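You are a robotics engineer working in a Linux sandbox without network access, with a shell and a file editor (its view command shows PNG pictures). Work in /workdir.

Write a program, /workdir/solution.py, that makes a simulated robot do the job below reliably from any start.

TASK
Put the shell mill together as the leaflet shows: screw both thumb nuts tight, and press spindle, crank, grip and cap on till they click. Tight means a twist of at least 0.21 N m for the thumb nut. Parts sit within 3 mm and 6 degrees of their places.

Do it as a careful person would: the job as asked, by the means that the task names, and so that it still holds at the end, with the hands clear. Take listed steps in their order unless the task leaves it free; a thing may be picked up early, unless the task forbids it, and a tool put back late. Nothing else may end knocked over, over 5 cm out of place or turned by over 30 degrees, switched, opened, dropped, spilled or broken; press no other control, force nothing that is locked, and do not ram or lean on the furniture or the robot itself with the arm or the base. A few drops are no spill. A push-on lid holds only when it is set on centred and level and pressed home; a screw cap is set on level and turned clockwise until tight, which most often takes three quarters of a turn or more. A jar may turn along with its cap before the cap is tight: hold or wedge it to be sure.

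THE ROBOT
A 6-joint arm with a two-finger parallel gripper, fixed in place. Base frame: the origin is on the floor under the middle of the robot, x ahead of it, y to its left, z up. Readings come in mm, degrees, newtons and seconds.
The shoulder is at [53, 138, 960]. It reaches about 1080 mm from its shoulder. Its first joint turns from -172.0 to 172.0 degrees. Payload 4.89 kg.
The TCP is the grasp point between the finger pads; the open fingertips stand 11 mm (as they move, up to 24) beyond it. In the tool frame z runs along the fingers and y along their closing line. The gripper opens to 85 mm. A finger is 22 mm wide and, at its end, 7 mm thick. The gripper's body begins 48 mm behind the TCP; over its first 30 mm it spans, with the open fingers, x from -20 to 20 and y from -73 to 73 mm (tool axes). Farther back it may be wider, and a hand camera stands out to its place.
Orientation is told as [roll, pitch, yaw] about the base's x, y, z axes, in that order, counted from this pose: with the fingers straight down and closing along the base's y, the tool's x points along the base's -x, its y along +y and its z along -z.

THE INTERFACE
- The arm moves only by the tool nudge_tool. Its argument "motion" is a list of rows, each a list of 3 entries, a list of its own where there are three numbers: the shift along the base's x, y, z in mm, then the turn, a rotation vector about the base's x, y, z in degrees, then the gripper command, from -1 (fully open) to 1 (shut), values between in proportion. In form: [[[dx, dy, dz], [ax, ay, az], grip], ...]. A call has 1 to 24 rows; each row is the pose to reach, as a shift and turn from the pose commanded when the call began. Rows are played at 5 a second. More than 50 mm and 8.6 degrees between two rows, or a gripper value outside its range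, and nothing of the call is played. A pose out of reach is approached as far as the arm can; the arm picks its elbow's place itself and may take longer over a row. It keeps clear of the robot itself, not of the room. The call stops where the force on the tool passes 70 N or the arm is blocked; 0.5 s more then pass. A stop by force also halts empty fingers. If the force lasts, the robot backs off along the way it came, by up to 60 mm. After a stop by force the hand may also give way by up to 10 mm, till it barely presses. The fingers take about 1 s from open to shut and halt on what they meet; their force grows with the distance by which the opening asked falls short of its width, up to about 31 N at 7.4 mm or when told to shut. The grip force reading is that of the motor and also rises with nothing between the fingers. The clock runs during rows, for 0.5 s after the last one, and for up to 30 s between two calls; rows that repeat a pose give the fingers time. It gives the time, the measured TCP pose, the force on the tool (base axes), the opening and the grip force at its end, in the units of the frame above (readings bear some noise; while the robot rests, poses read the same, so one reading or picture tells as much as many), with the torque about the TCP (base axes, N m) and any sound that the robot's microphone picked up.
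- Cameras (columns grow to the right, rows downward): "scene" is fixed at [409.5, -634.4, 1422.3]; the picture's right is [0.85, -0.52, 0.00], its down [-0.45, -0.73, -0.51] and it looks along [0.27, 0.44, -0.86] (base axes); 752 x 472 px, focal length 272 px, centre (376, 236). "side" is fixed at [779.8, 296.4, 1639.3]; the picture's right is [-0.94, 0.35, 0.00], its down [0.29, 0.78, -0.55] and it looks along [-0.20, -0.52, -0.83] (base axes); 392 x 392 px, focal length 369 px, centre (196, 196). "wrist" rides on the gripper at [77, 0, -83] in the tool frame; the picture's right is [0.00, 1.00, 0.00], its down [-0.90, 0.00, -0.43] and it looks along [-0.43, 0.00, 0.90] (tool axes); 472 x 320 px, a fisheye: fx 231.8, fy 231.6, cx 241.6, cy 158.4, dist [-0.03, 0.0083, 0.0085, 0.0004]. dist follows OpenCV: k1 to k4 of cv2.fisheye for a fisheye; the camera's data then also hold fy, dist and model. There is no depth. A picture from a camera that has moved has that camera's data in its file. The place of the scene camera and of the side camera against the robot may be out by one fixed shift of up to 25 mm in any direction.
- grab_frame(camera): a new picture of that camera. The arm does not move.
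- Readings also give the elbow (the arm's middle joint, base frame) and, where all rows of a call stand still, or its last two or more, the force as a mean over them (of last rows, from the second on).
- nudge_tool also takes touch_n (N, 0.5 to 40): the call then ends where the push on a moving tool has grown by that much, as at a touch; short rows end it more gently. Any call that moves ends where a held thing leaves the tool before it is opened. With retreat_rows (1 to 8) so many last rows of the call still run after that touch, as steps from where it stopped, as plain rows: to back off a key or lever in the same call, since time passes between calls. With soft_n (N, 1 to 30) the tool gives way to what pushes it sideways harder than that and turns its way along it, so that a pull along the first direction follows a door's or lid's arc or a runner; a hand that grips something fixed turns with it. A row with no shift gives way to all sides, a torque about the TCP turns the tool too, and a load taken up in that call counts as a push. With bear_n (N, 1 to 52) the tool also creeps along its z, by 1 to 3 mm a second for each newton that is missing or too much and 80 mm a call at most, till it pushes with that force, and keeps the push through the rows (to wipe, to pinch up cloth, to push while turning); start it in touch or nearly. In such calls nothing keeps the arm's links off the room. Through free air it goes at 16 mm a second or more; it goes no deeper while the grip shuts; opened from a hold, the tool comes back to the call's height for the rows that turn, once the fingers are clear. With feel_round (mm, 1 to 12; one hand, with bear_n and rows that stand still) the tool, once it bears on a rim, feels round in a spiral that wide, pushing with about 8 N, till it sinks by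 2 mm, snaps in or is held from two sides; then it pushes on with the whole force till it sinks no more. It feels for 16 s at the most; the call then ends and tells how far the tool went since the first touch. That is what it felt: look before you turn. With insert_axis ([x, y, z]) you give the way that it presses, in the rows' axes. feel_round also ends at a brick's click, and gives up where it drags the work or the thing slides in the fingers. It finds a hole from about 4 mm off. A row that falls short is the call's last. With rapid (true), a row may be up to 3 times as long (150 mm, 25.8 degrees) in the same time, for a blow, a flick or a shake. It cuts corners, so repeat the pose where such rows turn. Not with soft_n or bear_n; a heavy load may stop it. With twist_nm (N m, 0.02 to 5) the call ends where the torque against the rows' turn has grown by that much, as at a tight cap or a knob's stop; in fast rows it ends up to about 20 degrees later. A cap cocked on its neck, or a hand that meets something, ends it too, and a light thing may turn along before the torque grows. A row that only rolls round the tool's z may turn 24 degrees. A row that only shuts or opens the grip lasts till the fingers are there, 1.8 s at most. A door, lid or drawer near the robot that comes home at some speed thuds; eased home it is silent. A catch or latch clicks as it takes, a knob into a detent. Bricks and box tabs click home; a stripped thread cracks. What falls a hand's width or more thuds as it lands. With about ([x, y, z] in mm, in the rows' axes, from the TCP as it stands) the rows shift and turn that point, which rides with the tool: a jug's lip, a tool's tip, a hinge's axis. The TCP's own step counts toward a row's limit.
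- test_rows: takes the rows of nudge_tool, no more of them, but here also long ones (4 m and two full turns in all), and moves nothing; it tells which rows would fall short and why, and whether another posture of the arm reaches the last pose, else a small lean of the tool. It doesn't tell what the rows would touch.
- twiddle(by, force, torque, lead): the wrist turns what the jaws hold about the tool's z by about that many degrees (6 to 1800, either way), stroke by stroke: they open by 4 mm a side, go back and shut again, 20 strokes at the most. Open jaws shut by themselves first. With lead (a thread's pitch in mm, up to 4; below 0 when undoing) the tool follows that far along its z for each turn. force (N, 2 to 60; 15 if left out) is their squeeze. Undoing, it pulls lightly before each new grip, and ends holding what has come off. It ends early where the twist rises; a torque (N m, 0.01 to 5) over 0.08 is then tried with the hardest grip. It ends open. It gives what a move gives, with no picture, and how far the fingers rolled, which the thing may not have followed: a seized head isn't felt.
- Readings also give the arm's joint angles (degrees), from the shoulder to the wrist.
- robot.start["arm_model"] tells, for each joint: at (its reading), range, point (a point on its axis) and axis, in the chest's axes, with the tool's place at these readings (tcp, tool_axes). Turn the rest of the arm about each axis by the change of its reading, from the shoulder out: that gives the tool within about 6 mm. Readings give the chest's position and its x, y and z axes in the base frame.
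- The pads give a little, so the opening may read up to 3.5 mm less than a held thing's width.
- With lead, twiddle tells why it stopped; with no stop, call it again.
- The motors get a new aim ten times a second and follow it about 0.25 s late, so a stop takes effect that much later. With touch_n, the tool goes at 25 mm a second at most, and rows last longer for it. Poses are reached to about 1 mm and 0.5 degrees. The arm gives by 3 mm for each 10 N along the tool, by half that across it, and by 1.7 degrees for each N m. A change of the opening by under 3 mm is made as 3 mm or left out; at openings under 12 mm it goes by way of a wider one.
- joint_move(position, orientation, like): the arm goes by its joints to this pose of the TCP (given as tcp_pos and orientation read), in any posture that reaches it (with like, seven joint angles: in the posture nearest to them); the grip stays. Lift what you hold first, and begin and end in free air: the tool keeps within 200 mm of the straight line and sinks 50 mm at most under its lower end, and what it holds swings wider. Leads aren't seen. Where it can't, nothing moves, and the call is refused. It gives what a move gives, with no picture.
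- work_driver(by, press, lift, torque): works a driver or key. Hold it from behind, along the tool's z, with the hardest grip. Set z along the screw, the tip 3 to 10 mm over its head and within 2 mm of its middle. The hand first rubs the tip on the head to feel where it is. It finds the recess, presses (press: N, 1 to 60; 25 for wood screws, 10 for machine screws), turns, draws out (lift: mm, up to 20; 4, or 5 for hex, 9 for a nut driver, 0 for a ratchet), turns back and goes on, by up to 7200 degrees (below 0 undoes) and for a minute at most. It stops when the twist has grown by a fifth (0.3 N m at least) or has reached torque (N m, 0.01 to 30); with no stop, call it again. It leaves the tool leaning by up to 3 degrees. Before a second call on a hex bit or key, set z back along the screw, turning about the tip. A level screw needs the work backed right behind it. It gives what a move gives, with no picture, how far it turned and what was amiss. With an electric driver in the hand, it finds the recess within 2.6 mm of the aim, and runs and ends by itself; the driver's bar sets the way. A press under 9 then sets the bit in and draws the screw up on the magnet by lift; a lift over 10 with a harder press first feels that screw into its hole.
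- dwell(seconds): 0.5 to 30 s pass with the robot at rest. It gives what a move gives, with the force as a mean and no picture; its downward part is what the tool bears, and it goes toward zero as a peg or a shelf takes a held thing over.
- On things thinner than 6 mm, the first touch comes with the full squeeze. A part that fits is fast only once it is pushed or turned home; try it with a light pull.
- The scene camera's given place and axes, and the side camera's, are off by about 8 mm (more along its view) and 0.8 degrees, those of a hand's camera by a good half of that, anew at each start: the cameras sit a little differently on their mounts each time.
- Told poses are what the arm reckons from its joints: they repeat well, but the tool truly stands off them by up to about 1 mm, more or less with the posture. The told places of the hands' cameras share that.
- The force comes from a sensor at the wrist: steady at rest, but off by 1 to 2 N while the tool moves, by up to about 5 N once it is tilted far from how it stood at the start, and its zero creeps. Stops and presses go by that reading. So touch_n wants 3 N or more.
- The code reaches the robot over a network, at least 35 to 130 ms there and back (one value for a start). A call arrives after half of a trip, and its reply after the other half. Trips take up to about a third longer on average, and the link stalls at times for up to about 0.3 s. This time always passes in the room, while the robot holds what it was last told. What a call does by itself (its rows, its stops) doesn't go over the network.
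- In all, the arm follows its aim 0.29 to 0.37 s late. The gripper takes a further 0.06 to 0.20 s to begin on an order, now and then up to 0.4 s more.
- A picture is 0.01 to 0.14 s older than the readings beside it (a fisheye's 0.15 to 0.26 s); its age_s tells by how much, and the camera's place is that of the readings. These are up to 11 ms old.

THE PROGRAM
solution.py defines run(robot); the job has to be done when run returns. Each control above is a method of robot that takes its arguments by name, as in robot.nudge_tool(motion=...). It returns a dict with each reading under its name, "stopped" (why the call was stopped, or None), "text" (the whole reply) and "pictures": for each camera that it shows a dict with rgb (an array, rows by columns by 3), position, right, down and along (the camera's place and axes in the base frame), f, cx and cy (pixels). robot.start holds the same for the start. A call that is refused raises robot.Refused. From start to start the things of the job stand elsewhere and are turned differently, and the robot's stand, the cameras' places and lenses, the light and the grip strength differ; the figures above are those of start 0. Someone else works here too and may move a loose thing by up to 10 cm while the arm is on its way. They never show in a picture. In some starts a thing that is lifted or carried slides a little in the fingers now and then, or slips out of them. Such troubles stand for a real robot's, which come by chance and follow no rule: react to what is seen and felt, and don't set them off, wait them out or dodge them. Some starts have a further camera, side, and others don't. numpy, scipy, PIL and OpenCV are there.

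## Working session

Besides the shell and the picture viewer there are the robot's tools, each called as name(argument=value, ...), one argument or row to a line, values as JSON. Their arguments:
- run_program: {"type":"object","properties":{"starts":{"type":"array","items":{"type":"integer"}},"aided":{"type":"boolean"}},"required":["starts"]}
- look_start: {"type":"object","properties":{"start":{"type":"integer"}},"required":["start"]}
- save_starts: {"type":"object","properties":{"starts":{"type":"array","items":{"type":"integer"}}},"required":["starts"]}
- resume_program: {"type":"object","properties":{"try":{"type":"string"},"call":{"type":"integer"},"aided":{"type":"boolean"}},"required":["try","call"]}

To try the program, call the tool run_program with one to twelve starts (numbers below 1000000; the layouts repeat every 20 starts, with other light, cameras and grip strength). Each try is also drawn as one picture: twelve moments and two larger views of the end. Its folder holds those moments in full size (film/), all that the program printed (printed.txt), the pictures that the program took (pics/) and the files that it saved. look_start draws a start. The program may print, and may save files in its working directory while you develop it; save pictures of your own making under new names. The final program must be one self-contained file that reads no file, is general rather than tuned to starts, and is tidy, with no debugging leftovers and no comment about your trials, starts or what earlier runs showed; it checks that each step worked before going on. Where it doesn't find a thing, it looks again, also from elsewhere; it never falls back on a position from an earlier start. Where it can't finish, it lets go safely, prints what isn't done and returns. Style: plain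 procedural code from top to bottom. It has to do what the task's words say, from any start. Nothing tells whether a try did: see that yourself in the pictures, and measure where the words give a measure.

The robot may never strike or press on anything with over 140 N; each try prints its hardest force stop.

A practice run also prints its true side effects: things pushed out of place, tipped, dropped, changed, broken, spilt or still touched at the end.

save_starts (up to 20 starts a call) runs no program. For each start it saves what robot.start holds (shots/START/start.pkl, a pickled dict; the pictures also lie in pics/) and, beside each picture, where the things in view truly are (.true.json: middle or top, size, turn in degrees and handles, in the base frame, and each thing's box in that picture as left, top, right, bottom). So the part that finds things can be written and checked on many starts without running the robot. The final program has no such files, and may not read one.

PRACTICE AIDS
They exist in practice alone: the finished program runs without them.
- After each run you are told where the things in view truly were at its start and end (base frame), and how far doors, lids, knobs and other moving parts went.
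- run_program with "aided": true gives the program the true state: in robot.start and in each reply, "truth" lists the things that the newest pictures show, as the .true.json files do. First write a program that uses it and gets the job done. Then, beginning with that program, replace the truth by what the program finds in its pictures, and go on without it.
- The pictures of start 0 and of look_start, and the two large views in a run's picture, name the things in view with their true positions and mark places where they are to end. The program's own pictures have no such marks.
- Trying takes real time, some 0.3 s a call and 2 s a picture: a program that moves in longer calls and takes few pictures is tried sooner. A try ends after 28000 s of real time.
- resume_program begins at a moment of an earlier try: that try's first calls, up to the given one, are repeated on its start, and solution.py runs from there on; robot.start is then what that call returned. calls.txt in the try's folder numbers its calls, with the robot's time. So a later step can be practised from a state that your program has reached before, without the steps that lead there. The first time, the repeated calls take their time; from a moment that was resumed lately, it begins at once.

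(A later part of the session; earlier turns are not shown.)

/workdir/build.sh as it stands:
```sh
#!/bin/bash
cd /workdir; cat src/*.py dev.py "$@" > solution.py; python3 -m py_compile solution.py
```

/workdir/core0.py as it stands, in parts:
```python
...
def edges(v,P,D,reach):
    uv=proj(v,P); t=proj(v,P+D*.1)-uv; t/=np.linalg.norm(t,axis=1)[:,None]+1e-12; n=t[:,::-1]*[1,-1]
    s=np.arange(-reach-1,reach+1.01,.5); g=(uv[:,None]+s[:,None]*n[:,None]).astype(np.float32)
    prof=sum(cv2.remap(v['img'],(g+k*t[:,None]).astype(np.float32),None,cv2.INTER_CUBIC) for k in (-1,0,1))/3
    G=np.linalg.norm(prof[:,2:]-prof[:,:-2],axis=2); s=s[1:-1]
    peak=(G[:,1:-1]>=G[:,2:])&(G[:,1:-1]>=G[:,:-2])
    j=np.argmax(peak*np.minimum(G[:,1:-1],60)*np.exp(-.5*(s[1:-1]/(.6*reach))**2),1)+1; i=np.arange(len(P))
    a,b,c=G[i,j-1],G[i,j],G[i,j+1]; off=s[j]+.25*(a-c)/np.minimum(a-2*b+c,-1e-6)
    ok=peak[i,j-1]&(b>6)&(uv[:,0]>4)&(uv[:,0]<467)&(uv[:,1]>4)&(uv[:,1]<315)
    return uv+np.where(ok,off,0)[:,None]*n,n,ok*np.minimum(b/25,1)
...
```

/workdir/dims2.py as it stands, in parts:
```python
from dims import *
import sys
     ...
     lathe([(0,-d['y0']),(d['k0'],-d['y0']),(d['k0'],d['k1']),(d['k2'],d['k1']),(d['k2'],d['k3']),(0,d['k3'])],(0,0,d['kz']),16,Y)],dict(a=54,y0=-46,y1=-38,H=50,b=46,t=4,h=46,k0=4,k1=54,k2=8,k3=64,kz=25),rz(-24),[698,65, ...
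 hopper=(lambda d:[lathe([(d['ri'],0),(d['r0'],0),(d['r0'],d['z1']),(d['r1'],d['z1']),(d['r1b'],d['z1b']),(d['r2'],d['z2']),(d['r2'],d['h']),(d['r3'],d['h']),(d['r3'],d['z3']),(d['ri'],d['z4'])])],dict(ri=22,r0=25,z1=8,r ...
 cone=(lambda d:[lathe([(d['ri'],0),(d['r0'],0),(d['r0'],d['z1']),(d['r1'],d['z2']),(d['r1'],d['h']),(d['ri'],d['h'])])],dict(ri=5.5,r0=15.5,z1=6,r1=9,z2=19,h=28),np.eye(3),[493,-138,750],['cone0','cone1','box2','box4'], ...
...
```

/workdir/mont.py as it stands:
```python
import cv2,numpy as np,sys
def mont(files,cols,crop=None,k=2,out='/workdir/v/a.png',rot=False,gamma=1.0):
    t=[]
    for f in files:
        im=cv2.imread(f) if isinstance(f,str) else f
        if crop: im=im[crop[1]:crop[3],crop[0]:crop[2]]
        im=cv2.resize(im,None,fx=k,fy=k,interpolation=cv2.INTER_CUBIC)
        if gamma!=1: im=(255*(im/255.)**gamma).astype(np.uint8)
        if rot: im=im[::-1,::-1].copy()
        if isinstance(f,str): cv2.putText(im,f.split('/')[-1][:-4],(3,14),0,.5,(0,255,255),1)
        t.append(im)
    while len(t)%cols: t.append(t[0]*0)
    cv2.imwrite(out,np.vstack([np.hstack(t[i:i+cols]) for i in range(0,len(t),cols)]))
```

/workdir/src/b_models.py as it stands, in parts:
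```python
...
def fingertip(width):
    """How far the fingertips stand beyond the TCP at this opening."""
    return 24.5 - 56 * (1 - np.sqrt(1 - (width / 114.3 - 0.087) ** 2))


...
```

run_program(
  starts=[12],
  aided=true,
)

```text
start 12: the program ran to its end; ended at 718 s after 298 calls; force stops 0; side effects: none; picture: runs/007_start12/film.png
truly, at the start (base frame, mm): mill drawer middle [646.0, -21.0, 775.0], turned -37.0 degrees; coil spring middle [749.0, -168.0, 756.0], turned 151.0 degrees; cone burr middle [819.0, -113.0, 754.0], turned 76.0 degrees; ring burr middle [681.0, -139.0, 761.0], turned 4.0 degrees; red hopper middle [453.0, -502.0, 773.0], turned -153.0 degrees; bridge bar middle [329.0, -651.0, 755.0], turned 176.0 degrees; blue spacer middle [390.0, -581.0, 762.0], turned -127.0 degrees; mill spindle middle [643.0, -290.0, 821.0], turned -135.0 degrees; thumb nut middle [251.0, -374.0, 757.0], turned 150.0 degrees; thumb nut middle [248.0, -540.0, 757.0], turned -102.0 degrees; crank arm middle [307.0, -379.0, 765.0], turned -135.0 degrees; crank grip middle [333.0, -530.0, 764.0], turned -67.0 degrees; spindle cap middle [802.0, -246.0, 749.0], turned 163.0 degrees; straining cloth middle [261.0, -828.0, 760.0], its own corners [[277.0, -764.0, 741.0], [195.0, -824.0, 741.0], [221.0, -900.0, 741.0], [370.0, -802.0, 741.0]], 29% lying open; mill box middle [516.0, -361.0, 839.0], turned -135.0 degrees; white board middle [481.0, -325.0, 759.0], turned -135.0 degrees
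truly, at the end (base frame, mm): mill drawer middle [503.0, -342.0, 785.0], turned -133.0 degrees; coil spring middle [527.0, -352.0, 833.0], turned 148.0 degrees; cone burr middle [510.0, -365.0, 845.0], turned 64.0 degrees; ring burr middle [518.0, -360.0, 859.0], turned -16.0 degrees; red hopper middle [521.0, -358.0, 881.0], turned 144.0 degrees; bridge bar middle [519.0, -361.0, 909.0], turned -133.0 degrees; blue spacer middle [520.0, -358.0, 926.0], turned -97.0 degrees; mill spindle middle [425.0, -244.0, 755.0], turned 106.0 degrees; thumb nut middle [554.0, -322.0, 917.0], turned 87.0 degrees; thumb nut middle [466.0, -383.0, 831.0], turned -45.0 degrees; crank arm middle [551.0, -504.0, 764.0], turned 151.0 degrees; crank grip middle [493.0, -523.0, 759.0], turned 56.0 degrees; spindle cap middle [671.0, -470.0, 749.0], turned 50.0 degrees; mill box middle [518.0, -360.0, 839.0], turned -133.0 degrees; white board middle [481.0, -325.0, 759.0], turned -135.0 degrees; shell mill leaflet middle [770.0, -523.0, 873.0], turned -127.0 degrees
s much as was asked; the commanded pose now lies on the row's line, as far along as the tool got height 6.013008580804112 [ 0.5  0.1 -0.1]
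[247] pressed -1.8296597198003504 [-3.11  0.55 24.77]
[248] in hand crank [ 0.63  1.04 -0.81] [ 0.75 -0.31 -1.17] 0.39 pose [  0.3   1.4 182. ] ax [-0.2 -0.1] tilt 0.3 yaw 1.1 [('crank', [47.9, 0.0, 193.0], 13, -135.0)]
[252] TRUE [('crank', [47.9, 0.0, 193.0], 13, -135.0)]
[252] KEEP crank
[256] cap fit [-283.1  121.    -8.8] ax [ 0.4 -1.2] tilt 1.3 yaw -63.3 0.79 mid [-283.03  120.85   -0.33] [('cap', [-283.0, 120.3, -2.0], 0, 163.0)]
[256] hold [0. 0. 7.] 165 0 35.6 4.4 0.49
[259] down None
[260] width 19.2 19.6
[262] in hand cap [-2.14  0.32  2.41] [-0.59  0.35 -0.01] 0.76 pose [-284.2  123.    28.4] ax [0.6 0.5] tilt 0.7 yaw -61.1 [('cap', [-283.0, 120.3, 37.0], 0, 163.0)]
[265] in hand cap [-0.4  -0.1   0.71] [ 0.07  0.56 -0.  ] 0.76 pose [ -0.1   0.3 210.4] ax [-0.1  0.4] tilt 0.4 yaw -75.0 [('cap', [-0.2, -2.8, 220.0], 1, 150.0)]
[266] above [ -0.3  -0.1 209.1] ax [-0.2 -0.1] tilt 0.2 yaw -75.0
[268] stopped in row 2: the force on the tool changed by as much as was asked; the commanded pose now lies on the row's line, as far along as the tool got height 4.43780118997352 [-0.1  0.3  3.1]
[269] pressed -3.8249684582188657 [ 0.05  3.41 25.71]
[270] in hand cap [2.19 0.01 0.62] [-0.01  0.09 -0.  ] 0.21 pose [ -0.3  -0.9 190.6] ax [-0.3 -0.6] tilt 0.7 yaw -75.0 [('cap', [-0.2, -2.8, 207.0], 2, 156.0)]
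[274] TRUE [('cap', [-32.0, 186.0, -2.0], 0, 50.0)]
[274] KEEP cap
[278] grip fit [234.2   3.7  10.2] ax [ 46.9 -40.8] tilt 78.7 yaw 48.2 0.9 mid [248.81  -9.38  14.08] [('grip', [249.4, -10.6, 13.0], 80, -67.0)]
[278] hold [ 0.  0. 29.] 270 -20 45.6 3.45 0.96
[282] down None
[283] width 29.4 29.6
[285] in hand grip [-1.89  0.17  0.1 ] [ 0.21  0.7  -0.03] 0.93 pose [234.3   2.8  49.5] ax [ 47.3 -40.7] tilt 79.4 yaw 48.5 [('grip', [248.7, -11.3, 53.0], 80, -67.0)]
[289] in hand grip [ 0.96  0.12 -1.04] [-0.46  2.09  0.15] 0.85 pose [ 92.4  -2.  218.5] ax [0.5 2. ] tilt 2.1 yaw 179.9 [('grip', [93.1, -1.4, 237.0], 0, 108.0)]
[290] above [ 92.8  -1.  216.6] ax [-0.1  0.1] tilt 0.1 yaw 179.8
[292] None height -1.7324343407741338 [-0.7  0.3 -0.1]
[293] pressed -6.132434340774111 [-0.6  0.5 -0.1]
[294] in hand grip [-1.03 -0.16  0.94] [ 0.36 -1.6  -0.1 ] 0.85 pose [ 92.2   2.3 188.4] ax [-0.4 -1.5] tilt 1.6 yaw 179.8 [('grip', [92.4, -0.7, 207.0], 2, 108.0)]
[298] TRUE [('grip', [131.3, 97.6, 8.0], 56, 56.0)]
[298] KEEP grip
```

```bash
cd /workdir; sed -i 's/XX/XX/' dev.py; cat > lg.sh <<'E'
#!/bin/bash
# lg.sh run from to
awk -v a=$2 -v b=$3 '$1 ~ /^[0-9]+$/ {n=$1} n>=a && n<=b' /workdir/runs/$(printf %03d $1)_*/log.txt | grep -v grab_frame | sed 's/nudge_tool //; s/{} //; s/the force on the tool changed by as much as was asked/TOUCH/; s/; the commanded pose now lies on the row.s line, as far along as the tool got//; s/  */ /g' | cut -c1-${4:-260}
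E
chmod +x lg.sh; ./lg.sh 7 12 66
```

```text
 # cal 0.7227631598989751 [ 516.82 -361.14 750.98] -134.9858031050078 [-4.11 -2.18 -3.64] [-0.08 0.12 0.14] [ 0.68 -0.55 0.09]
 # KEEP cal
13 18 t 25.7 p [-336. -183. 135.2] F [0.4 0.1 0.3] T [0.06, -0.03, 0.0] w 85.2 0.2 
15 11 t 28.7 p [-335.7 -109.8 133.2] F [-0.8 0.1 0.7] T [-0.07, 0.03, 0.04] w 85.2 0.2 
 # drawer fit [-332.3 -148.2 0.1] ax [ 0. -0.1] tilt 0.1 yaw 98.2 0.76 mid [-332.52 -148.31 25.08] [('drawer', [-331.9, -149.1, 24.0], 0, -37.0)]
 # hold [ 0. -40. 50.] 0 0 24 0 0.04
17 9 t 31.4 p [-292.9 -142.3 107.9] F [-0.5 0.4 0. ] T [0.01, 0.1, 0.0] w 24.5 0.0 
18 4 t 32.9 p [-292.9 -142.5 70.6] F [0.2 0.4 0.4] T [0.05, -0.01, 0.0] w 24.5 0.0 
19 4 {'touch_n': 6} t 34.3 p [-292.9 -142.5 62.7] F [0.1 0.4 0.6] T [0.06, 0.01, 0.02] w 24.5 0.0 
 # down None
20 3 t 36.2 p [-292.9 -142.6 62.7] F [0.2 0.6 0.1] T [0.1, 0.01, 0.03] w 8.1 33.3 
 # width 8.1 8
21 9 t 38.6 p [-292.4 -142.6 102.6] F [ 0.6 0.4 -1.3] T [0.08, 0.01, -0.01] w 8.1 34.1 
 # in hand drawer [0.04 0.37 0.26] [-0.16 0.17 -0.01] 0.74 pose [-332.4 -148.4 39.8] ax [0.1 0.2] tilt 0.2 yaw 98.3 [('drawer', [-331.9, -149.1, 64.0], 0, -37.0)]
23 23 t 44.1 p [ 0. -175.8 106.5] F [-0.1 0.1 -0.8] T [0.03, 0.06, 0.0] w 8.1 33.2 
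24 7 t 46.2 p [ 0.2 -176.5 76.5] F [ 0.4 -0. -0.7] T [0.08, 0.0, 0.0] w 8.1 33.8 
 # in hand drawer [-0.06 -0.11 -0.15] [ 0.09 -0.19 -0.21] 0.71 pose [ 0.5 -136.5 13.7] ax [-0. -0.1] tilt 0.1 yaw -0.0 [('drawer', [0.5, -137.9, 38.0], 0, -135.0)]
26 2 t 47.4 p [ 0.2 -176.5 76.5] F [ 0.2 0.2 -0.7] T [0.08, 0.05, 0.0] w 8.1 34.2 
27 23 {'touch_n': 6} t 52.6 p [ 0.1 -86. 76. ] F [-0.1 -0.3 -1.2] T [-0.01, 0.02, -0.01] w 8.1 33.1 
 # None
28 3 {'touch_n': 3} t 54.1 p [ 0.4 -86.4 72.5] F [ 0.5 -0.5 0.3] T [0.04, -0.06, 0.0] w 8.1 33.4 stopped in row 3: TOUCH
 # stopped in row 3: TOUCH
29 3 t 55.7 p [ -0.6 -85.7 72.7] F [-0.1 -0.4 0.1] T [-0.05, -0.03, 0.0] w 14.3 0.1 
30 6 t 57.6 p [ -0.8 -85.8 118. ] F [-0.4 0.1 -0.6] T [-0.03, 0.05, -0.02] w 14.3 0.0 
31 20 t 62.3 p [ 0.5 -135.2 52.6] F [-0. -0.1 0.4] T [-0.01, -0.01, 0.0] w 0.0 25.2 
32 17 {'touch_n': 8} t 66.4 p [ 0.1 -98.6 52.3] F [ 0.3 -0.6 0.1] T [0.02, -0.03, -0.01] w 0.0 24.1 stopped in row 17: TOUCH
 # stopped in row 17: TOUCH [ 0.1 -98.6 52.3] ax [-0. -0.3] tilt 179.7 yaw -90.0
33 5 t 68.1 p [ 0.6 -134.3 52.7] F [0. 0.6 0.3] T [0.08, 0.06, -0.02] w 0.0 25.1 
34 4 t 69.5 p [ 0.3 -135.3 72.8] F [ 0.2 -0.1 -0.6] T [0.04, -0.03, -0.02] w 0.0 25.2 
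 # TRUE [('drawer', [-0.2, -25.4, 34.0], 0, -135.0)]
 # KEEP drawer
36 22 t 74.7 p [-167.2 42.6 189.3] F [-0.1 -0.4 0.1] T [-0.03, -0.04, 0.01] w 0.0 25.4 
38 18 t 79.1 p [-142.9 11.4 188.8] F [-0.1 -0.1 -0.1] T [-0.02, 0.01, 0.0] w 0.0 25.3 
 # spindle fit [-140.2 40.4 -7.8] ax [ 0.2 -0.1] tilt 0.2 yaw -11.9 0.7 mid [-139.99 40.21 63.17] [('spindle', [-139.5, 39.0, 70.0], 0, -135.0)]
 # hold [ 0. 0. 120.] 105 0 26 2.3999999999999995 0.29
40 6 t 81.4 p [-139.8 40.3 169.4] F [-0.1 -0.2 0.3] T [-0.02, -0.02, 0.01] w 26.0 0.0 
41 4 t 82.9 p [-139.4 40.4 132.6] F [0.4 0.3 0.4] T [0.08, -0.02, 0.0] w 26.0 0.0 
42 4 {'touch_n': 6} t 84.3 p [-139.6 40.6 125. ] F [-0.2 -0.1 0.3] T [-0.02, 0.01, -0.01] w 26.0 0.0 
 # down None
43 3 t 86.2 p [-139.6 40.6 125. ] F [0.1 0.2 0.2] T [0.04, 0.01, -0.01] w 9.9 34.0 
 # width 9.9 10
44 9 t 88.6 p [-139.8 39.9 164. ] F [-0.1 0. -1.3] T [0.0, 0.01, -0.02] w 9.9 33.6 
 # in hand spindle [ 0.83 -0.55 0.04] [0.17 0.63 0. ] 0.79 pose [-139.1 38.2 31.1] ax [-0.2 0.6] tilt 0.6 yaw -10.2 [('spindle', [-139.5, 39.0, 109.0], 0, -135.0)]
46 17 t 92.9 p [ -0.1 1. 245.3] F [ 0.1 -0.1 -0.6] T [0.01, -0.02, -0.02] w 9.9 33.5 
47 7 t 94.9 p [ -0.1 0.9 215.2] F [ 0.1 -0.1 -0.6] T [0.01, -0.02, 0.01] w 9.9 33.3 
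 # in hand spindle [1.41 0.01 0.02] [0.3 2.37 0. ] 0.66 pose [ 0.5 -3.8 82.1] ax [-0.4 2.2] tilt 2.3 yaw -15.0 [('spindle', [-0.2, 0.0, 160.0], 1, -140.0)]
49 3 t 96.3 p [ 0.5 -0.9 213.6] F [ 0. 0.4 -0.7] T [0.04, 0.05, -0.01] w 9.9 33.7 
 # above [ 0.1 -0.1 80.5] ax [ 0. -0.1] tilt 0.1 yaw -15.1
50 5 {'touch_n': 6} t 98.0 p [ 0.5 -1. 202.7] F [ 0.4 0.4 -0.5] T [0.08, 0.02, 0.02] w 9.9 33.4 
51 2 {'touch_n': 6} t 99.1 p [ 0.8 -1. 201.8] F [0.2 0.2 0.9] T [0.07, 0.03, 0.01] w 9.9 34.2 stopped in row 2: TOUCH
 # stopped in row 2: TOUCH height 4.746595603771965 [ 0. -0.3 0.9]
52 12 {'bear_n': 32, 'insert_axis': [0, 0, -1]} t 102.1 p [ 0.3 0.8 184. ] F [-0.1 -0.8 19.2] T [-0.06, -0.07, 0.02] w 9.6 33.5 
 # pressed -13.041522270894603 [-0.81 1.15 20.59]
 # in hand spindle [ 0.03 0.11 -0.09] [-0.03 1.15 0. ] 0.57 pose [-0.1 1.1 51.2] ax [0. 0.6] tilt 0.6 yaw -15.0 [('spindle', [-0.2, 1.4, 147.0], 3, -150.0)]
54 3 t 104.5 p [ 0.3 0.6 184.1] F [ 0.3 -0.1 0.1] T [0.0, -0.03, 0.0] w 19.5 0.1 
55 4 t 105.9 p [ 0.7 -2.6 198.9] F [ 0.3 -0.6 -1. ] T [-0.04, -0.07, -0.01] w 19.5 0.0 
56 4 t 107.4 p [ 0.4 -2.3 219.7] F [-0.1 0.1 -0.8] T [-0.01, 0.01, 0.0] w 19.5 0.1 
 # TRUE [('spindle', [-17.9, -147.8, 4.0], 90, 106.0)]
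 # KEEP spindle
58 19 t 112.0 p [-304.5 22.6 74.7] F [ 0.6 -0. -0.1] T [0.05, -0.05, 0.02] w 19.5 0.1 
60 11 t 114.9 p [-304.5 65.7 63.7] F [-0.5 0.5 1. ] T [-0.04, 0.02, 0.01] w 19.5 0.0 
 # spring fit [-301.3 28.2 0.1] ax [0.3 1.2] tilt 1.2 yaw -88.5 0.77 mid [-301.28 28.31 6.13] [('spring', [-300.7, 27.7, 5.0], 0, 151.0)]
 # hold [0. 0. 6.] 210 33 32 6.199999999999999 0.27
62 9 t 117.8 p [-315.8 56.5 66. ] F [-1.1 0.6 1.2] T [-0.04, 0.04, 0.04] w 31.6 0.0 
63 4 t 119.5 p [-306.4 39.1 35.5] F [-1.3 0.5 1.4] T [-0.08, 0.04, 0.06] w 31.6 0.1 
64 4 {'touch_n': 6} t 120.9 p [-304.5 35.5 28.4] F [-1.5 0.8 1.4] T [-0.08, 0.08, 0.07] w 31.6 0.1 
 # down None
65 3 t 122.8 p [-304.5 35.5 28.4] F [-1.6 0.6 1.6] T [-0.11, 0.05, 0.08] w 16.4 33.7 
 # width 16.4 16
66 9 t 125.2 p [-304.9 34.8 68. ] F [-1.1 0.2 0.9] T [-0.08, 0.02, 0.03] w 16.4 34.0 
```

```bash
cd /workdir; grep -E "fit|in hand|width|hold" runs/007_start12/printed.txt | cut -c1-200 | sed -n 10,52p; ./lg.sh 7 165 200 330 | grep -E "twiddle|TOUCH|above"; python3 -c "
from mont import *
import glob
mont(sorted(glob.glob('runs/007_start12/d*hand*.png'))[:21],7,k=.68)
"
```

```text
[48] in hand spindle [1.41 0.01 0.02] [0.3  2.37 0.  ] 0.66 pose [ 0.5 -3.8 82.1] ax [-0.4  2.2] tilt 2.3 yaw -15.0 [('spindle', [-0.2, 0.0, 160.0], 1, -140.0)]
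[53] in hand spindle [ 0.03  0.11 -0.09] [-0.03  1.15  0.  ] 0.57 pose [-0.1  1.1 51.2] ax [0.  0.6] tilt 0.6 yaw -15.0 [('spindle', [-0.2, 1.4, 147.0], 3, -150.0)]
[61] spring fit [-301.3   28.2    0.1] ax [0.3 1.2] tilt 1.2 yaw -88.5 0.77 mid [-301.28   28.31    6.13] [('spring', [-300.7, 27.7, 5.0], 0, 151.0)]
[61] hold [0. 0. 6.] 210 33 32 6.199999999999999 0.27
[65] width 16.4 16
[67] in hand spring [-0.95  0.08  0.74] [1.2  1.52 0.16] 0.79 pose [-301.6   27.7   38.6] ax [-1.7  0.9] tilt 1.9 yaw -92.8 [('spring', [-300.7, 26.3, 45.0], 0, 151.0)]
[70] in hand spring [-0.15  0.11  0.92] [-0.63  1.02 -0.09] 0.68 pose [ -0.1  -1.2 209.8] ax [0.7 1.2] tilt 1.4 yaw -120.2 [('spring', [0.5, -2.1, 217.0], 2, 124.0)]
[74] in hand spring [-0.51 -0.25 -0.57] [-0.05 -5.29  0.01] 0.79 pose [  0.7   1.5 104.6] ax [ 0.  -4.9] tilt 4.9 yaw -119.8 [('spring', [1.2, -1.4, 112.0], 2, 125.0)]
[82] cone fit [-389.1   39.7   -9.7] ax [-0.1  0.4] tilt 0.4 yaw -143.3 0.75 mid [-389.15   39.76    4.3 ] [('cone', [-389.1, 38.3, 3.0], 0, 76.0)]
[82] hold [ 0.  0. 24.] 240 33 33.4 2.5999999999999996 0.33
[86] width 16.7 17.4
[88] in hand cone [-1.43  0.63  1.01] [-0.06 -0.04 -0.06] 0.65 pose [-389.4   39.9   28.2] ax [ 0.1 -0. ] tilt 0.1 yaw -142.8 [('cone', [-388.4, 37.6, 43.0], 0, 75.0)]
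[93] in hand cone [ 0.42 -0.02  0.17] [0.44 0.89 0.04] 0.72 pose [ -0.   -0.8 210.9] ax [-0.4  0.7] tilt 0.8 yaw -149.4 [('cone', [0.5, -2.1, 225.0], 0, 68.0)]
[98] in hand cone [ 0.13 -0.15 -0.21] [0.12 0.35 0.02] 0.54 pose [ 0.2 -0.2 89.4] ax [-0.1  0.3] tilt 0.3 yaw -149.8 [('cone', [-0.2, -1.4, 103.0], 1, 68.0)]
[106] ring fit [-273.3  -38.8   -0.8] ax [ 1.  -0.7] tilt 1.2 yaw 138.2 0.68 mid [-273.13  -38.97   10.23] [('ring', [-273.2, -40.9, 10.0], 0, 4.0)]
[106] hold [ 0.  0. 11.] 330 33 64 9.5 0.24
[110] width 47.7 48
[112] in hand ring [-0.53  0.53  0.24] [-0.17 -0.38  0.03] 0.82 pose [-273.3  -39.7   38.5] ax [ 0.3 -0.3] tilt 0.4 yaw 138.2 [('ring', [-272.5, -41.6, 49.0], 0, 4.0)]
[115] in hand ring [-0.24 -0.05  0.3 ] [ 0.14 -0.44 -0.09] 0.8 pose [ -0.3   1.  210.8] ax [-0.2 -0.7] tilt 0.7 yaw 120.2 [('ring', [0.5, -0.7, 222.0], 0, -14.0)]
[120] in hand ring [-0.98 -0.09 -0.15] [ 1.74 -0.05  0.28] 0.65 pose [  0.7   1.5 103.4] ax [-1.8 -0.3] tilt 1.8 yaw 121.0 [('ring', [0.5, -0.7, 116.0], 1, -14.0)]
[128] hopper fit [144.8  55.7  -0.1] ax [-0.  -0.1] tilt 0.1 yaw -18.3 0.85 mid [144.78  55.64  22.91] [('hopper', [144.7, 54.4, 22.0], 0, -153.0)]
[128] hold [-41.   0.  46.] 90 28 20 0 0.13
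[132] width 3.7 4
[134] in hand hopper [-1.52 -0.85 -0.76] [-1.41 -4.49 -0.29] 0.49 pose [145.8  58.5  39.7] ax [-0.1 -4.7] tilt 4.7 yaw -18.7 [('hopper', [144.7, 57.3, 62.0], 1, -148.0)]
[137] in hand hopper [-0.68 -0.35  0.78] [-1.23 -0.04 -0.16] 0.5 pose [ -0.5   0.2 210.1] ax [ 0.1 -1.4] tilt 1.4 yaw -90.5 [('hopper', [0.5, 0.7, 232.0], 4, 141.0)]
[141] in hand hopper [ 0.06 -0.33 -0.46] [ 0.11 -0.29 -0.17] 0.52 pose [ -0.2   0.8 115.1] ax [-0.3 -0. ] tilt 0.3 yaw -89.8 [('hopper', [1.2, 1.4, 137.0], 4, 141.0)]
[149] bar fit [338.3  73.6  -0.4] ax [-1.4 -1.4] tilt 2.0 yaw -49.3 0.73 mid [338.17  73.45   4.61] [('bar', [337.8, 72.1, 4.0], 0, 176.0)]
[149] hold [-30.   0.  10.] 180 0 38 0.5 0.08
[153] width 22.0 22
[155] in hand bar [-0.16  0.43 -0.81] [-0.28 -0.27  0.42] 0.81 pose [337.4  73.1  39.8] ax [ 0.5 -0.1] tilt 0.5 yaw -49.7 [('bar', [337.8, 72.1, 44.0], 0, 175.0)]
[158] in hand bar [-0.05 -0.   -0.08] [0.15 0.06 0.04] 0.79 pose [  0.3  -0.4 211.2] ax [0. 0.] tilt 0.0 yaw -0.2 [('bar', [0.5, -0.7, 215.0], 0, -135.0)]
[162] in hand bar [-0.16  0.07 -0.58] [0.48 1.49 0.03] 0.8 pose [ -0.9   0.2 178.6] ax [-1.4 -0.5] tilt 1.5 yaw -0.2 [('bar', [-0.2, 0.0, 182.0], 1, -135.0)]
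[170] nut fit [ 196.8 -177.8   -0.4] ax [0.1 2.5] tilt 2.5 yaw -79.5 0.88 mid [ 196.79 -177.51    6.6 ] [('nut', [197.0, -178.9, 6.0], 0, 150.0), ('nut', [316.5, -63.7, 6.0], 0, -102.0)]
[170] hold [0. 0. 9.] 150 0 43.4 0.0 0.18
[174] width 27.6 27.4
[176] in hand nut [-1.45 -0.34  1.21] [-0.17  1.75  0.01] 0.84 pose [ 197.5 -176.    38.3] ax [0.8 1.5] tilt 1.7 yaw -79.9 [('nut', [197.0, -178.9, 46.0], 1, 150.0), ('nut', [316.5, -63.7, 6.0], 0, -1
[179] in hand nut [ 0.17 -0.11 -0.24] [ 0.6  -0.22 -0.05] 0.81 pose [-51.5  -0.9 183. ] ax [-0.4  0.7] tilt 0.8 yaw -150.1 [('nut', [-53.3, -2.1, 190.0], 2, 80.0), ('nut', [316.5, -63.7, 6.0], 0, -102
[193] nut fit [315.8 -63.    0. ] ax [0.2 3.5] tilt 3.5 yaw 36.2 0.88 mid [315.83 -62.59   7.03] [('nut', [-54.0, -1.4, 166.0], 0, 87.0), ('nut', [316.5, -63.7, 6.0], 0, -102.0)]
[193] hold [0. 0. 9.] 15 0 43.4 0.0 0.21
[197] width 27.3 27.4
[199] in hand nut [-1.34  0.45  1.17] [ 0.25  1.57 -0.01] 0.71 pose [316.1 -61.3  38.5] ax [0.9 1.4] tilt 1.6 yaw 36.5 [('nut', [-54.0, -1.4, 166.0], 0, 87.0), ('nut', [315.1, -63.7, 46.0], 0, -101.0)
[202] in hand nut [ 0.27  0.08 -0.49] [-0.23 -0.24 -0.02] 0.88 pose [ 52.1  -0.1 183.2] ax [0.1 0.4] tilt 0.4 yaw 165.0 [('nut', [-54.0, -1.4, 166.0], 0, 87.0), ('nut', [54.2, -0.7, 190.0], 2, 27.0)]
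[213] spacer fit [244.9  67.8   0.2] ax [ 0.2 -0.9] tilt 0.9 yaw 2.1 0.85 mid [244.99  67.6   11.55] [('spacer', [245.2, 65.7, 11.0], 0, -127.0)]
 # above [-51.5 -0.5 180.9] ax [-0.1 0. ] tilt 0.1 yaw -150.2
182 3 {'touch_n': 6} t 333.5 p [-54.5 -0.4 193.2] F [-0.2 0.2 1.2] T [-0.01, -0.03, 0.0] w 27.6 33.9 stopped in row 3: TOUCH
 # stopped in row 3: TOUCH height 6.76767925826352 [0.3 0. 1.2]
183 twiddle 0 {'by': 1800, 'force': 25, 'torque': 0.26, 'lead': 1.25} t 398.8 p [-54.1 -0.1 188.2] F [-0.1 0.3 0.5] T [0.02, 0.04, 0.0] w 41.9 0.1 fingers rolled: 960.0 | strokes: 6
184 twiddle 0 {'by': 1800, 'force': 25, 'torque': 0.26, 'lead': 1.25} t 463.3 p [-54. -0.4 185.6] F [-0.3 -0.1 0.5] T [-0.03, 0.02, -0.01] w 41.2 0.2 fingers rolled: 900.0 | strokes: 6
185 twiddle 0 {'by': 1800, 'force': 25, 'torque': 0.26, 'lead': 1.25} t 501.8 p [-54. -0.3 184.7] F [-0.4 0.1 0.5] T [-0.03, 0.05, -0.02] w 41.2 0.0 fingers rolled: 282.0 | strokes: 4 | stopped: the twist at the wrist rose to the torque asked for
```

View /workdir/v/a.png

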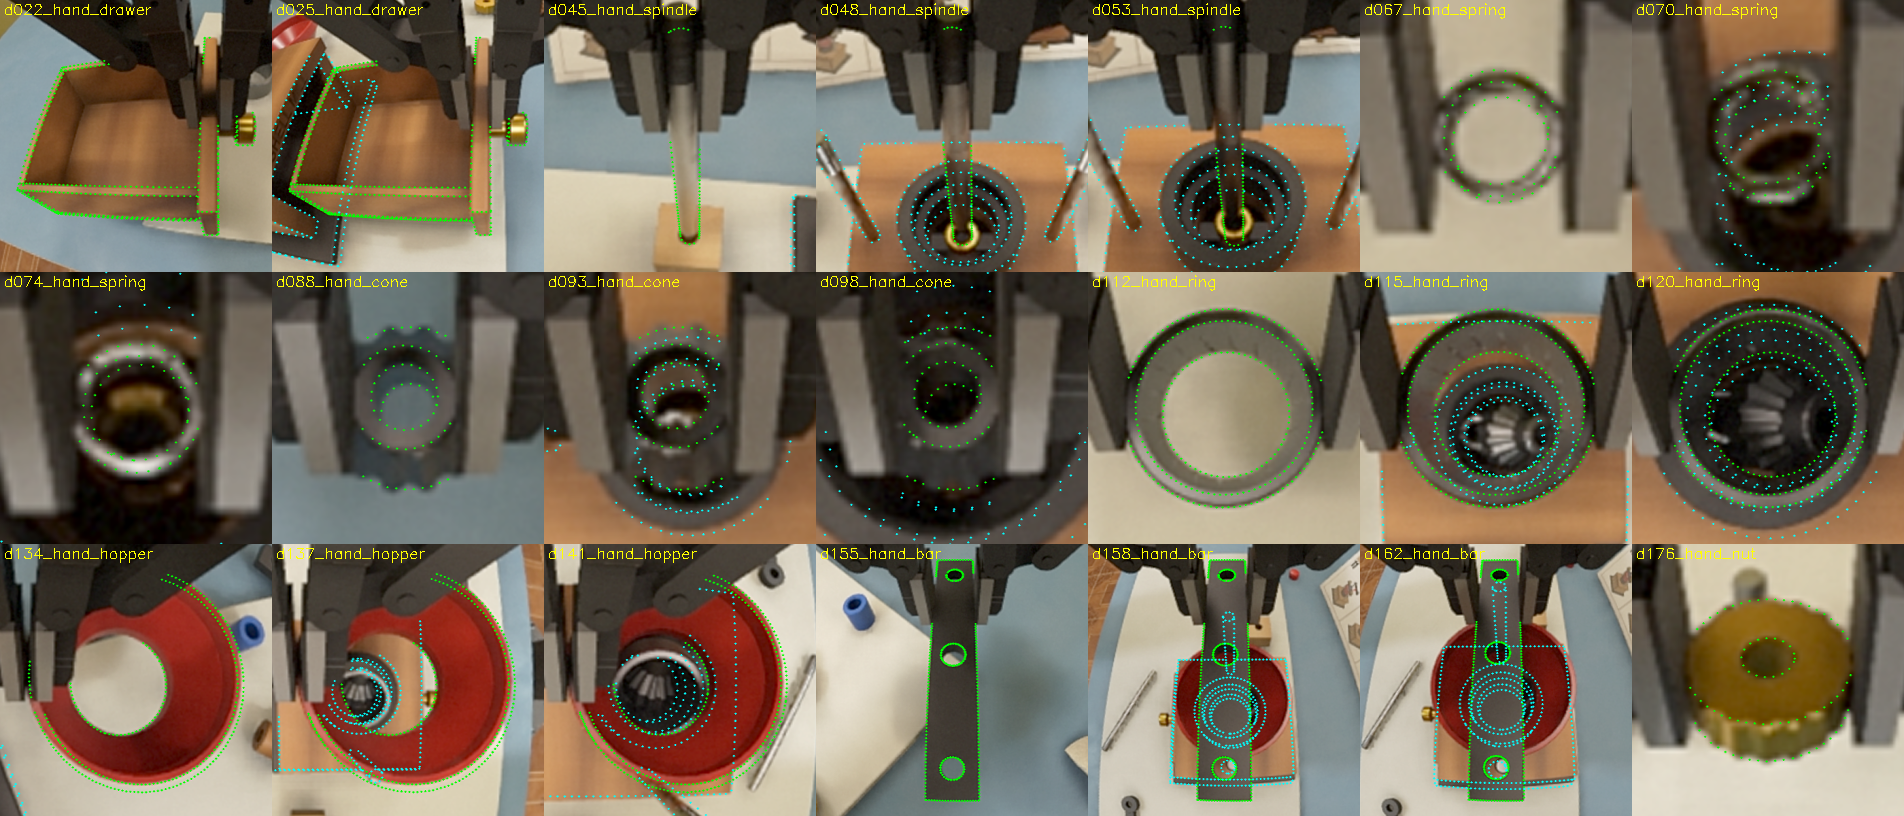

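```bash
cd /workdir
for g in 1.0 1.6 2.2; do sed "s/G=np.linalg.norm(prof\[:,2:\]-prof\[:,:-2\],axis=2)/prof=np.maximum(prof,1); mm=prof.mean((1,2),keepdims=True)*.5+prof.max((1,2),keepdims=True)*.3; prof=(prof\/mm)**$g*mm\/$g; G=np.linalg.norm(prof[:,2:]-prof[:,:-2],axis=2)/" core0.py > core1.py; sed 's/core0/core1/' dims.py > dims_1.py; sed 's/from dims /from dims_1 /; s/ri=22,r0=25,z1=8,r1=31,r1b=31.5,z1b=14/ri=25,r0=28,z1=2,r1=28,r1b=28,z1b=11/' dims2.py > dims3.py; echo g $g; python3 dims3.py drawer cone spacer nut cap bar arm grip hopper| cut -c1-200; done
```

```text
g 1.0
drawer {'a': 53.1, 'y0': -43.3, 'y1': -35.8, 'H': 49.6, 'b': 44.7, 't': 3.6, 'h': 43.7, 'k0': 0.0, 'k1': 54.5, 'k2': 8.6, 'k3': 62.8, 'kz': 27.4} [697.9  65.1 750.4] [  0.    0.  -24.5] 0.17
cone {'ri': 5.3, 'r0': 15.8, 'z1': 7.2, 'r1': 8.4, 'z2': 19.6, 'h': 27.0} [ 492.7 -137.1  751.8] [0. 0. 0.] 0.29
spacer {'ri': 5.4, 'r': 10.0, 'h': 22.0} [ 354.7 -535.7  750.8] [0. 0. 0.] 0.15
nut {'ri': 4.3, 'r': 13.5, 'z0': 4.3, 'h': 13.8} [ 431.7 -458.8  750.1] [0. 0. 0.] 0.35
cap {'r': 9.7, 'z': 10.9, 'r2': 9.0, 'h': 14.6} [818.2 -11.9 740.8] [0. 0. 0.] 0.22
bar {'a': 65.7, 'b': 10.9, 'c': 4.7, 'r0': 5.8, 'r1': 4.9, 'x': 51.9} [ 209.6 -407.6  753.1] [ 13.4   4.2 -61.8] 0.14
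arm {'ri': 11.7, 'r': 11.7, 'h': 11.5, 'x': 91.4, 'b': 6.7, 'z0': 0.1, 'z1': 8.6, 'r2': 10.9, 'h2': 11.7, 'rp': 3.0, 'h3': 29.7} [ 356.2 -217.5  762.9] [ 90.6   0.5 -86.5] 0.3
grip {'r0': 10.8, 'r1': 10.9, 'z1': 19.2, 'r2': 14.7, 'z2': 24.9, 'r3': 14.6, 'z3': 34.1, 'r4': 13.1, 'z4': 36.2, 'h': 41.6} [ 291.1 -410.3  761. ] [ 2.9 78.7 31.6] 0.15
hopper {'ri': 25.0, 'r0': 27.9, 'z1': -0.7, 'r1': 28.2, 'r1b': 28.4, 'z1b': 11.1, 'r2': 42.8, 'z2': 33.0, 'h': 44.2, 'r3': 42.9, 'z3': 33.2, 'z4': 12.4} [ 459.2 -381.6  751. ] [0. 0. 0.] 0.22
g 1.6
drawer {'a': 53.2, 'y0': -43.4, 'y1': -35.9, 'H': 49.9, 'b': 44.7, 't': 3.5, 'h': 43.9, 'k0': 0.0, 'k1': 54.6, 'k2': 8.7, 'k3': 62.9, 'kz': 27.6} [697.9  65.2 750.3] [  0.    0.  -24.5] 0.18
cone {'ri': 5.5, 'r0': 15.9, 'z1': 7.5, 'r1': 8.4, 'z2': 19.8, 'h': 27.1} [ 492.7 -137.1  751.7] [0. 0. 0.] 0.29
spacer {'ri': 6.3, 'r': 10.0, 'h': 22.5} [ 354.7 -535.6  750.7] [0. 0. 0.] 0.27
nut {'ri': 4.4, 'r': 13.7, 'z0': 4.5, 'h': 13.7} [ 431.7 -458.7  750.3] [0. 0. 0.] 0.34
cap {'r': 9.8, 'z': 7.6, 'r2': 9.0, 'h': 14.9} [818.1 -11.9 740.8] [0. 0. 0.] 0.19
bar {'a': 65.8, 'b': 10.9, 'c': 4.8, 'r0': 5.9, 'r1': 5.1, 'x': 51.9} [ 209.6 -407.6  753.1] [ 13.4   4.2 -61.8] 0.13
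arm {'ri': 11.7, 'r': 11.8, 'h': 11.8, 'x': 91.6, 'b': 7.2, 'z0': 0.1, 'z1': 8.6, 'r2': 11.0, 'h2': 11.9, 'rp': 3.1, 'h3': 28.8} [ 356.4 -217.3  762.7] [ 90.6   0.4 -86.6] 0.25
grip {'r0': 11.0, 'r1': 10.9, 'z1': 18.9, 'r2': 14.7, 'z2': 24.9, 'r3': 14.7, 'z3': 34.2, 'r4': 13.0, 'z4': 36.4, 'h': 41.6} [ 291.1 -410.3  760.9] [ 2.9 78.5 31.6] 0.14
hopper {'ri': 24.7, 'r0': 28.1, 'z1': -0.9, 'r1': 28.3, 'r1b': 28.7, 'z1b': 11.0, 'r2': 43.0, 'z2': 33.1, 'h': 44.6, 'r3': 43.0, 'z3': 33.0, 'z4': 12.0} [ 459.3 -381.6  751.1] [0. 0. 0.] 0.19
g 2.2
drawer {'a': 53.2, 'y0': -43.4, 'y1': -36.0, 'H': 50.2, 'b': 44.7, 't': 3.4, 'h': 44.2, 'k0': -0.0, 'k1': 54.8, 'k2': 8.8, 'k3': 63.0, 'kz': 27.8} [697.9  65.2 750.1] [  0.    0.  -24.4] 0.19
cone {'ri': 5.6, 'r0': 15.9, 'z1': 7.8, 'r1': 8.3, 'z2': 21.1, 'h': 27.6} [ 492.7 -137.2  751.3] [0. 0. 0.] 0.32
spacer {'ri': 6.5, 'r': 10.1, 'h': 22.6} [ 354.7 -535.6  750.6] [0. 0. 0.] 0.25
nut {'ri': 4.5, 'r': 13.7, 'z0': 4.7, 'h': 13.7} [ 431.7 -458.8  750.4] [0. 0. 0.] 0.37
cap {'r': 9.9, 'z': 2.2, 'r2': 8.9, 'h': 15.1} [818.2 -12.  740.7] [0. 0. 0.] 0.18
bar {'a': 65.9, 'b': 11.0, 'c': 4.8, 'r0': 6.0, 'r1': 5.2, 'x': 51.9} [ 209.6 -407.6  753.1] [ 13.4   4.2 -61.8] 0.13
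arm {'ri': 11.9, 'r': 11.9, 'h': 12.0, 'x': 91.6, 'b': 7.3, 'z0': 0.1, 'z1': 8.6, 'r2': 11.1, 'h2': 12.0, 'rp': 3.1, 'h3': 30.1} [ 356.4 -217.3  762.7] [ 90.7   0.4 -86.6] 0.24
grip {'r0': 11.0, 'r1': 11.0, 'z1': 18.8, 'r2': 14.8, 'z2': 24.9, 'r3': 14.7, 'z3': 34.2, 'r4': 12.8, 'z4': 36.6, 'h': 41.5} [ 291.1 -410.3  760.9] [ 3.  78.5 31.6] 0.14
hopper {'ri': 24.6, 'r0': 28.4, 'z1': -0.9, 'r1': 28.4, 'r1b': 28.7, 'z1b': 11.1, 'r2': 42.9, 'z2': 32.7, 'h': 45.3, 'r3': 39.9, 'z3': 36.0, 'z4': 12.2} [ 459.3 -381.5  751. ] [0. 0. 0.] 0.2
```

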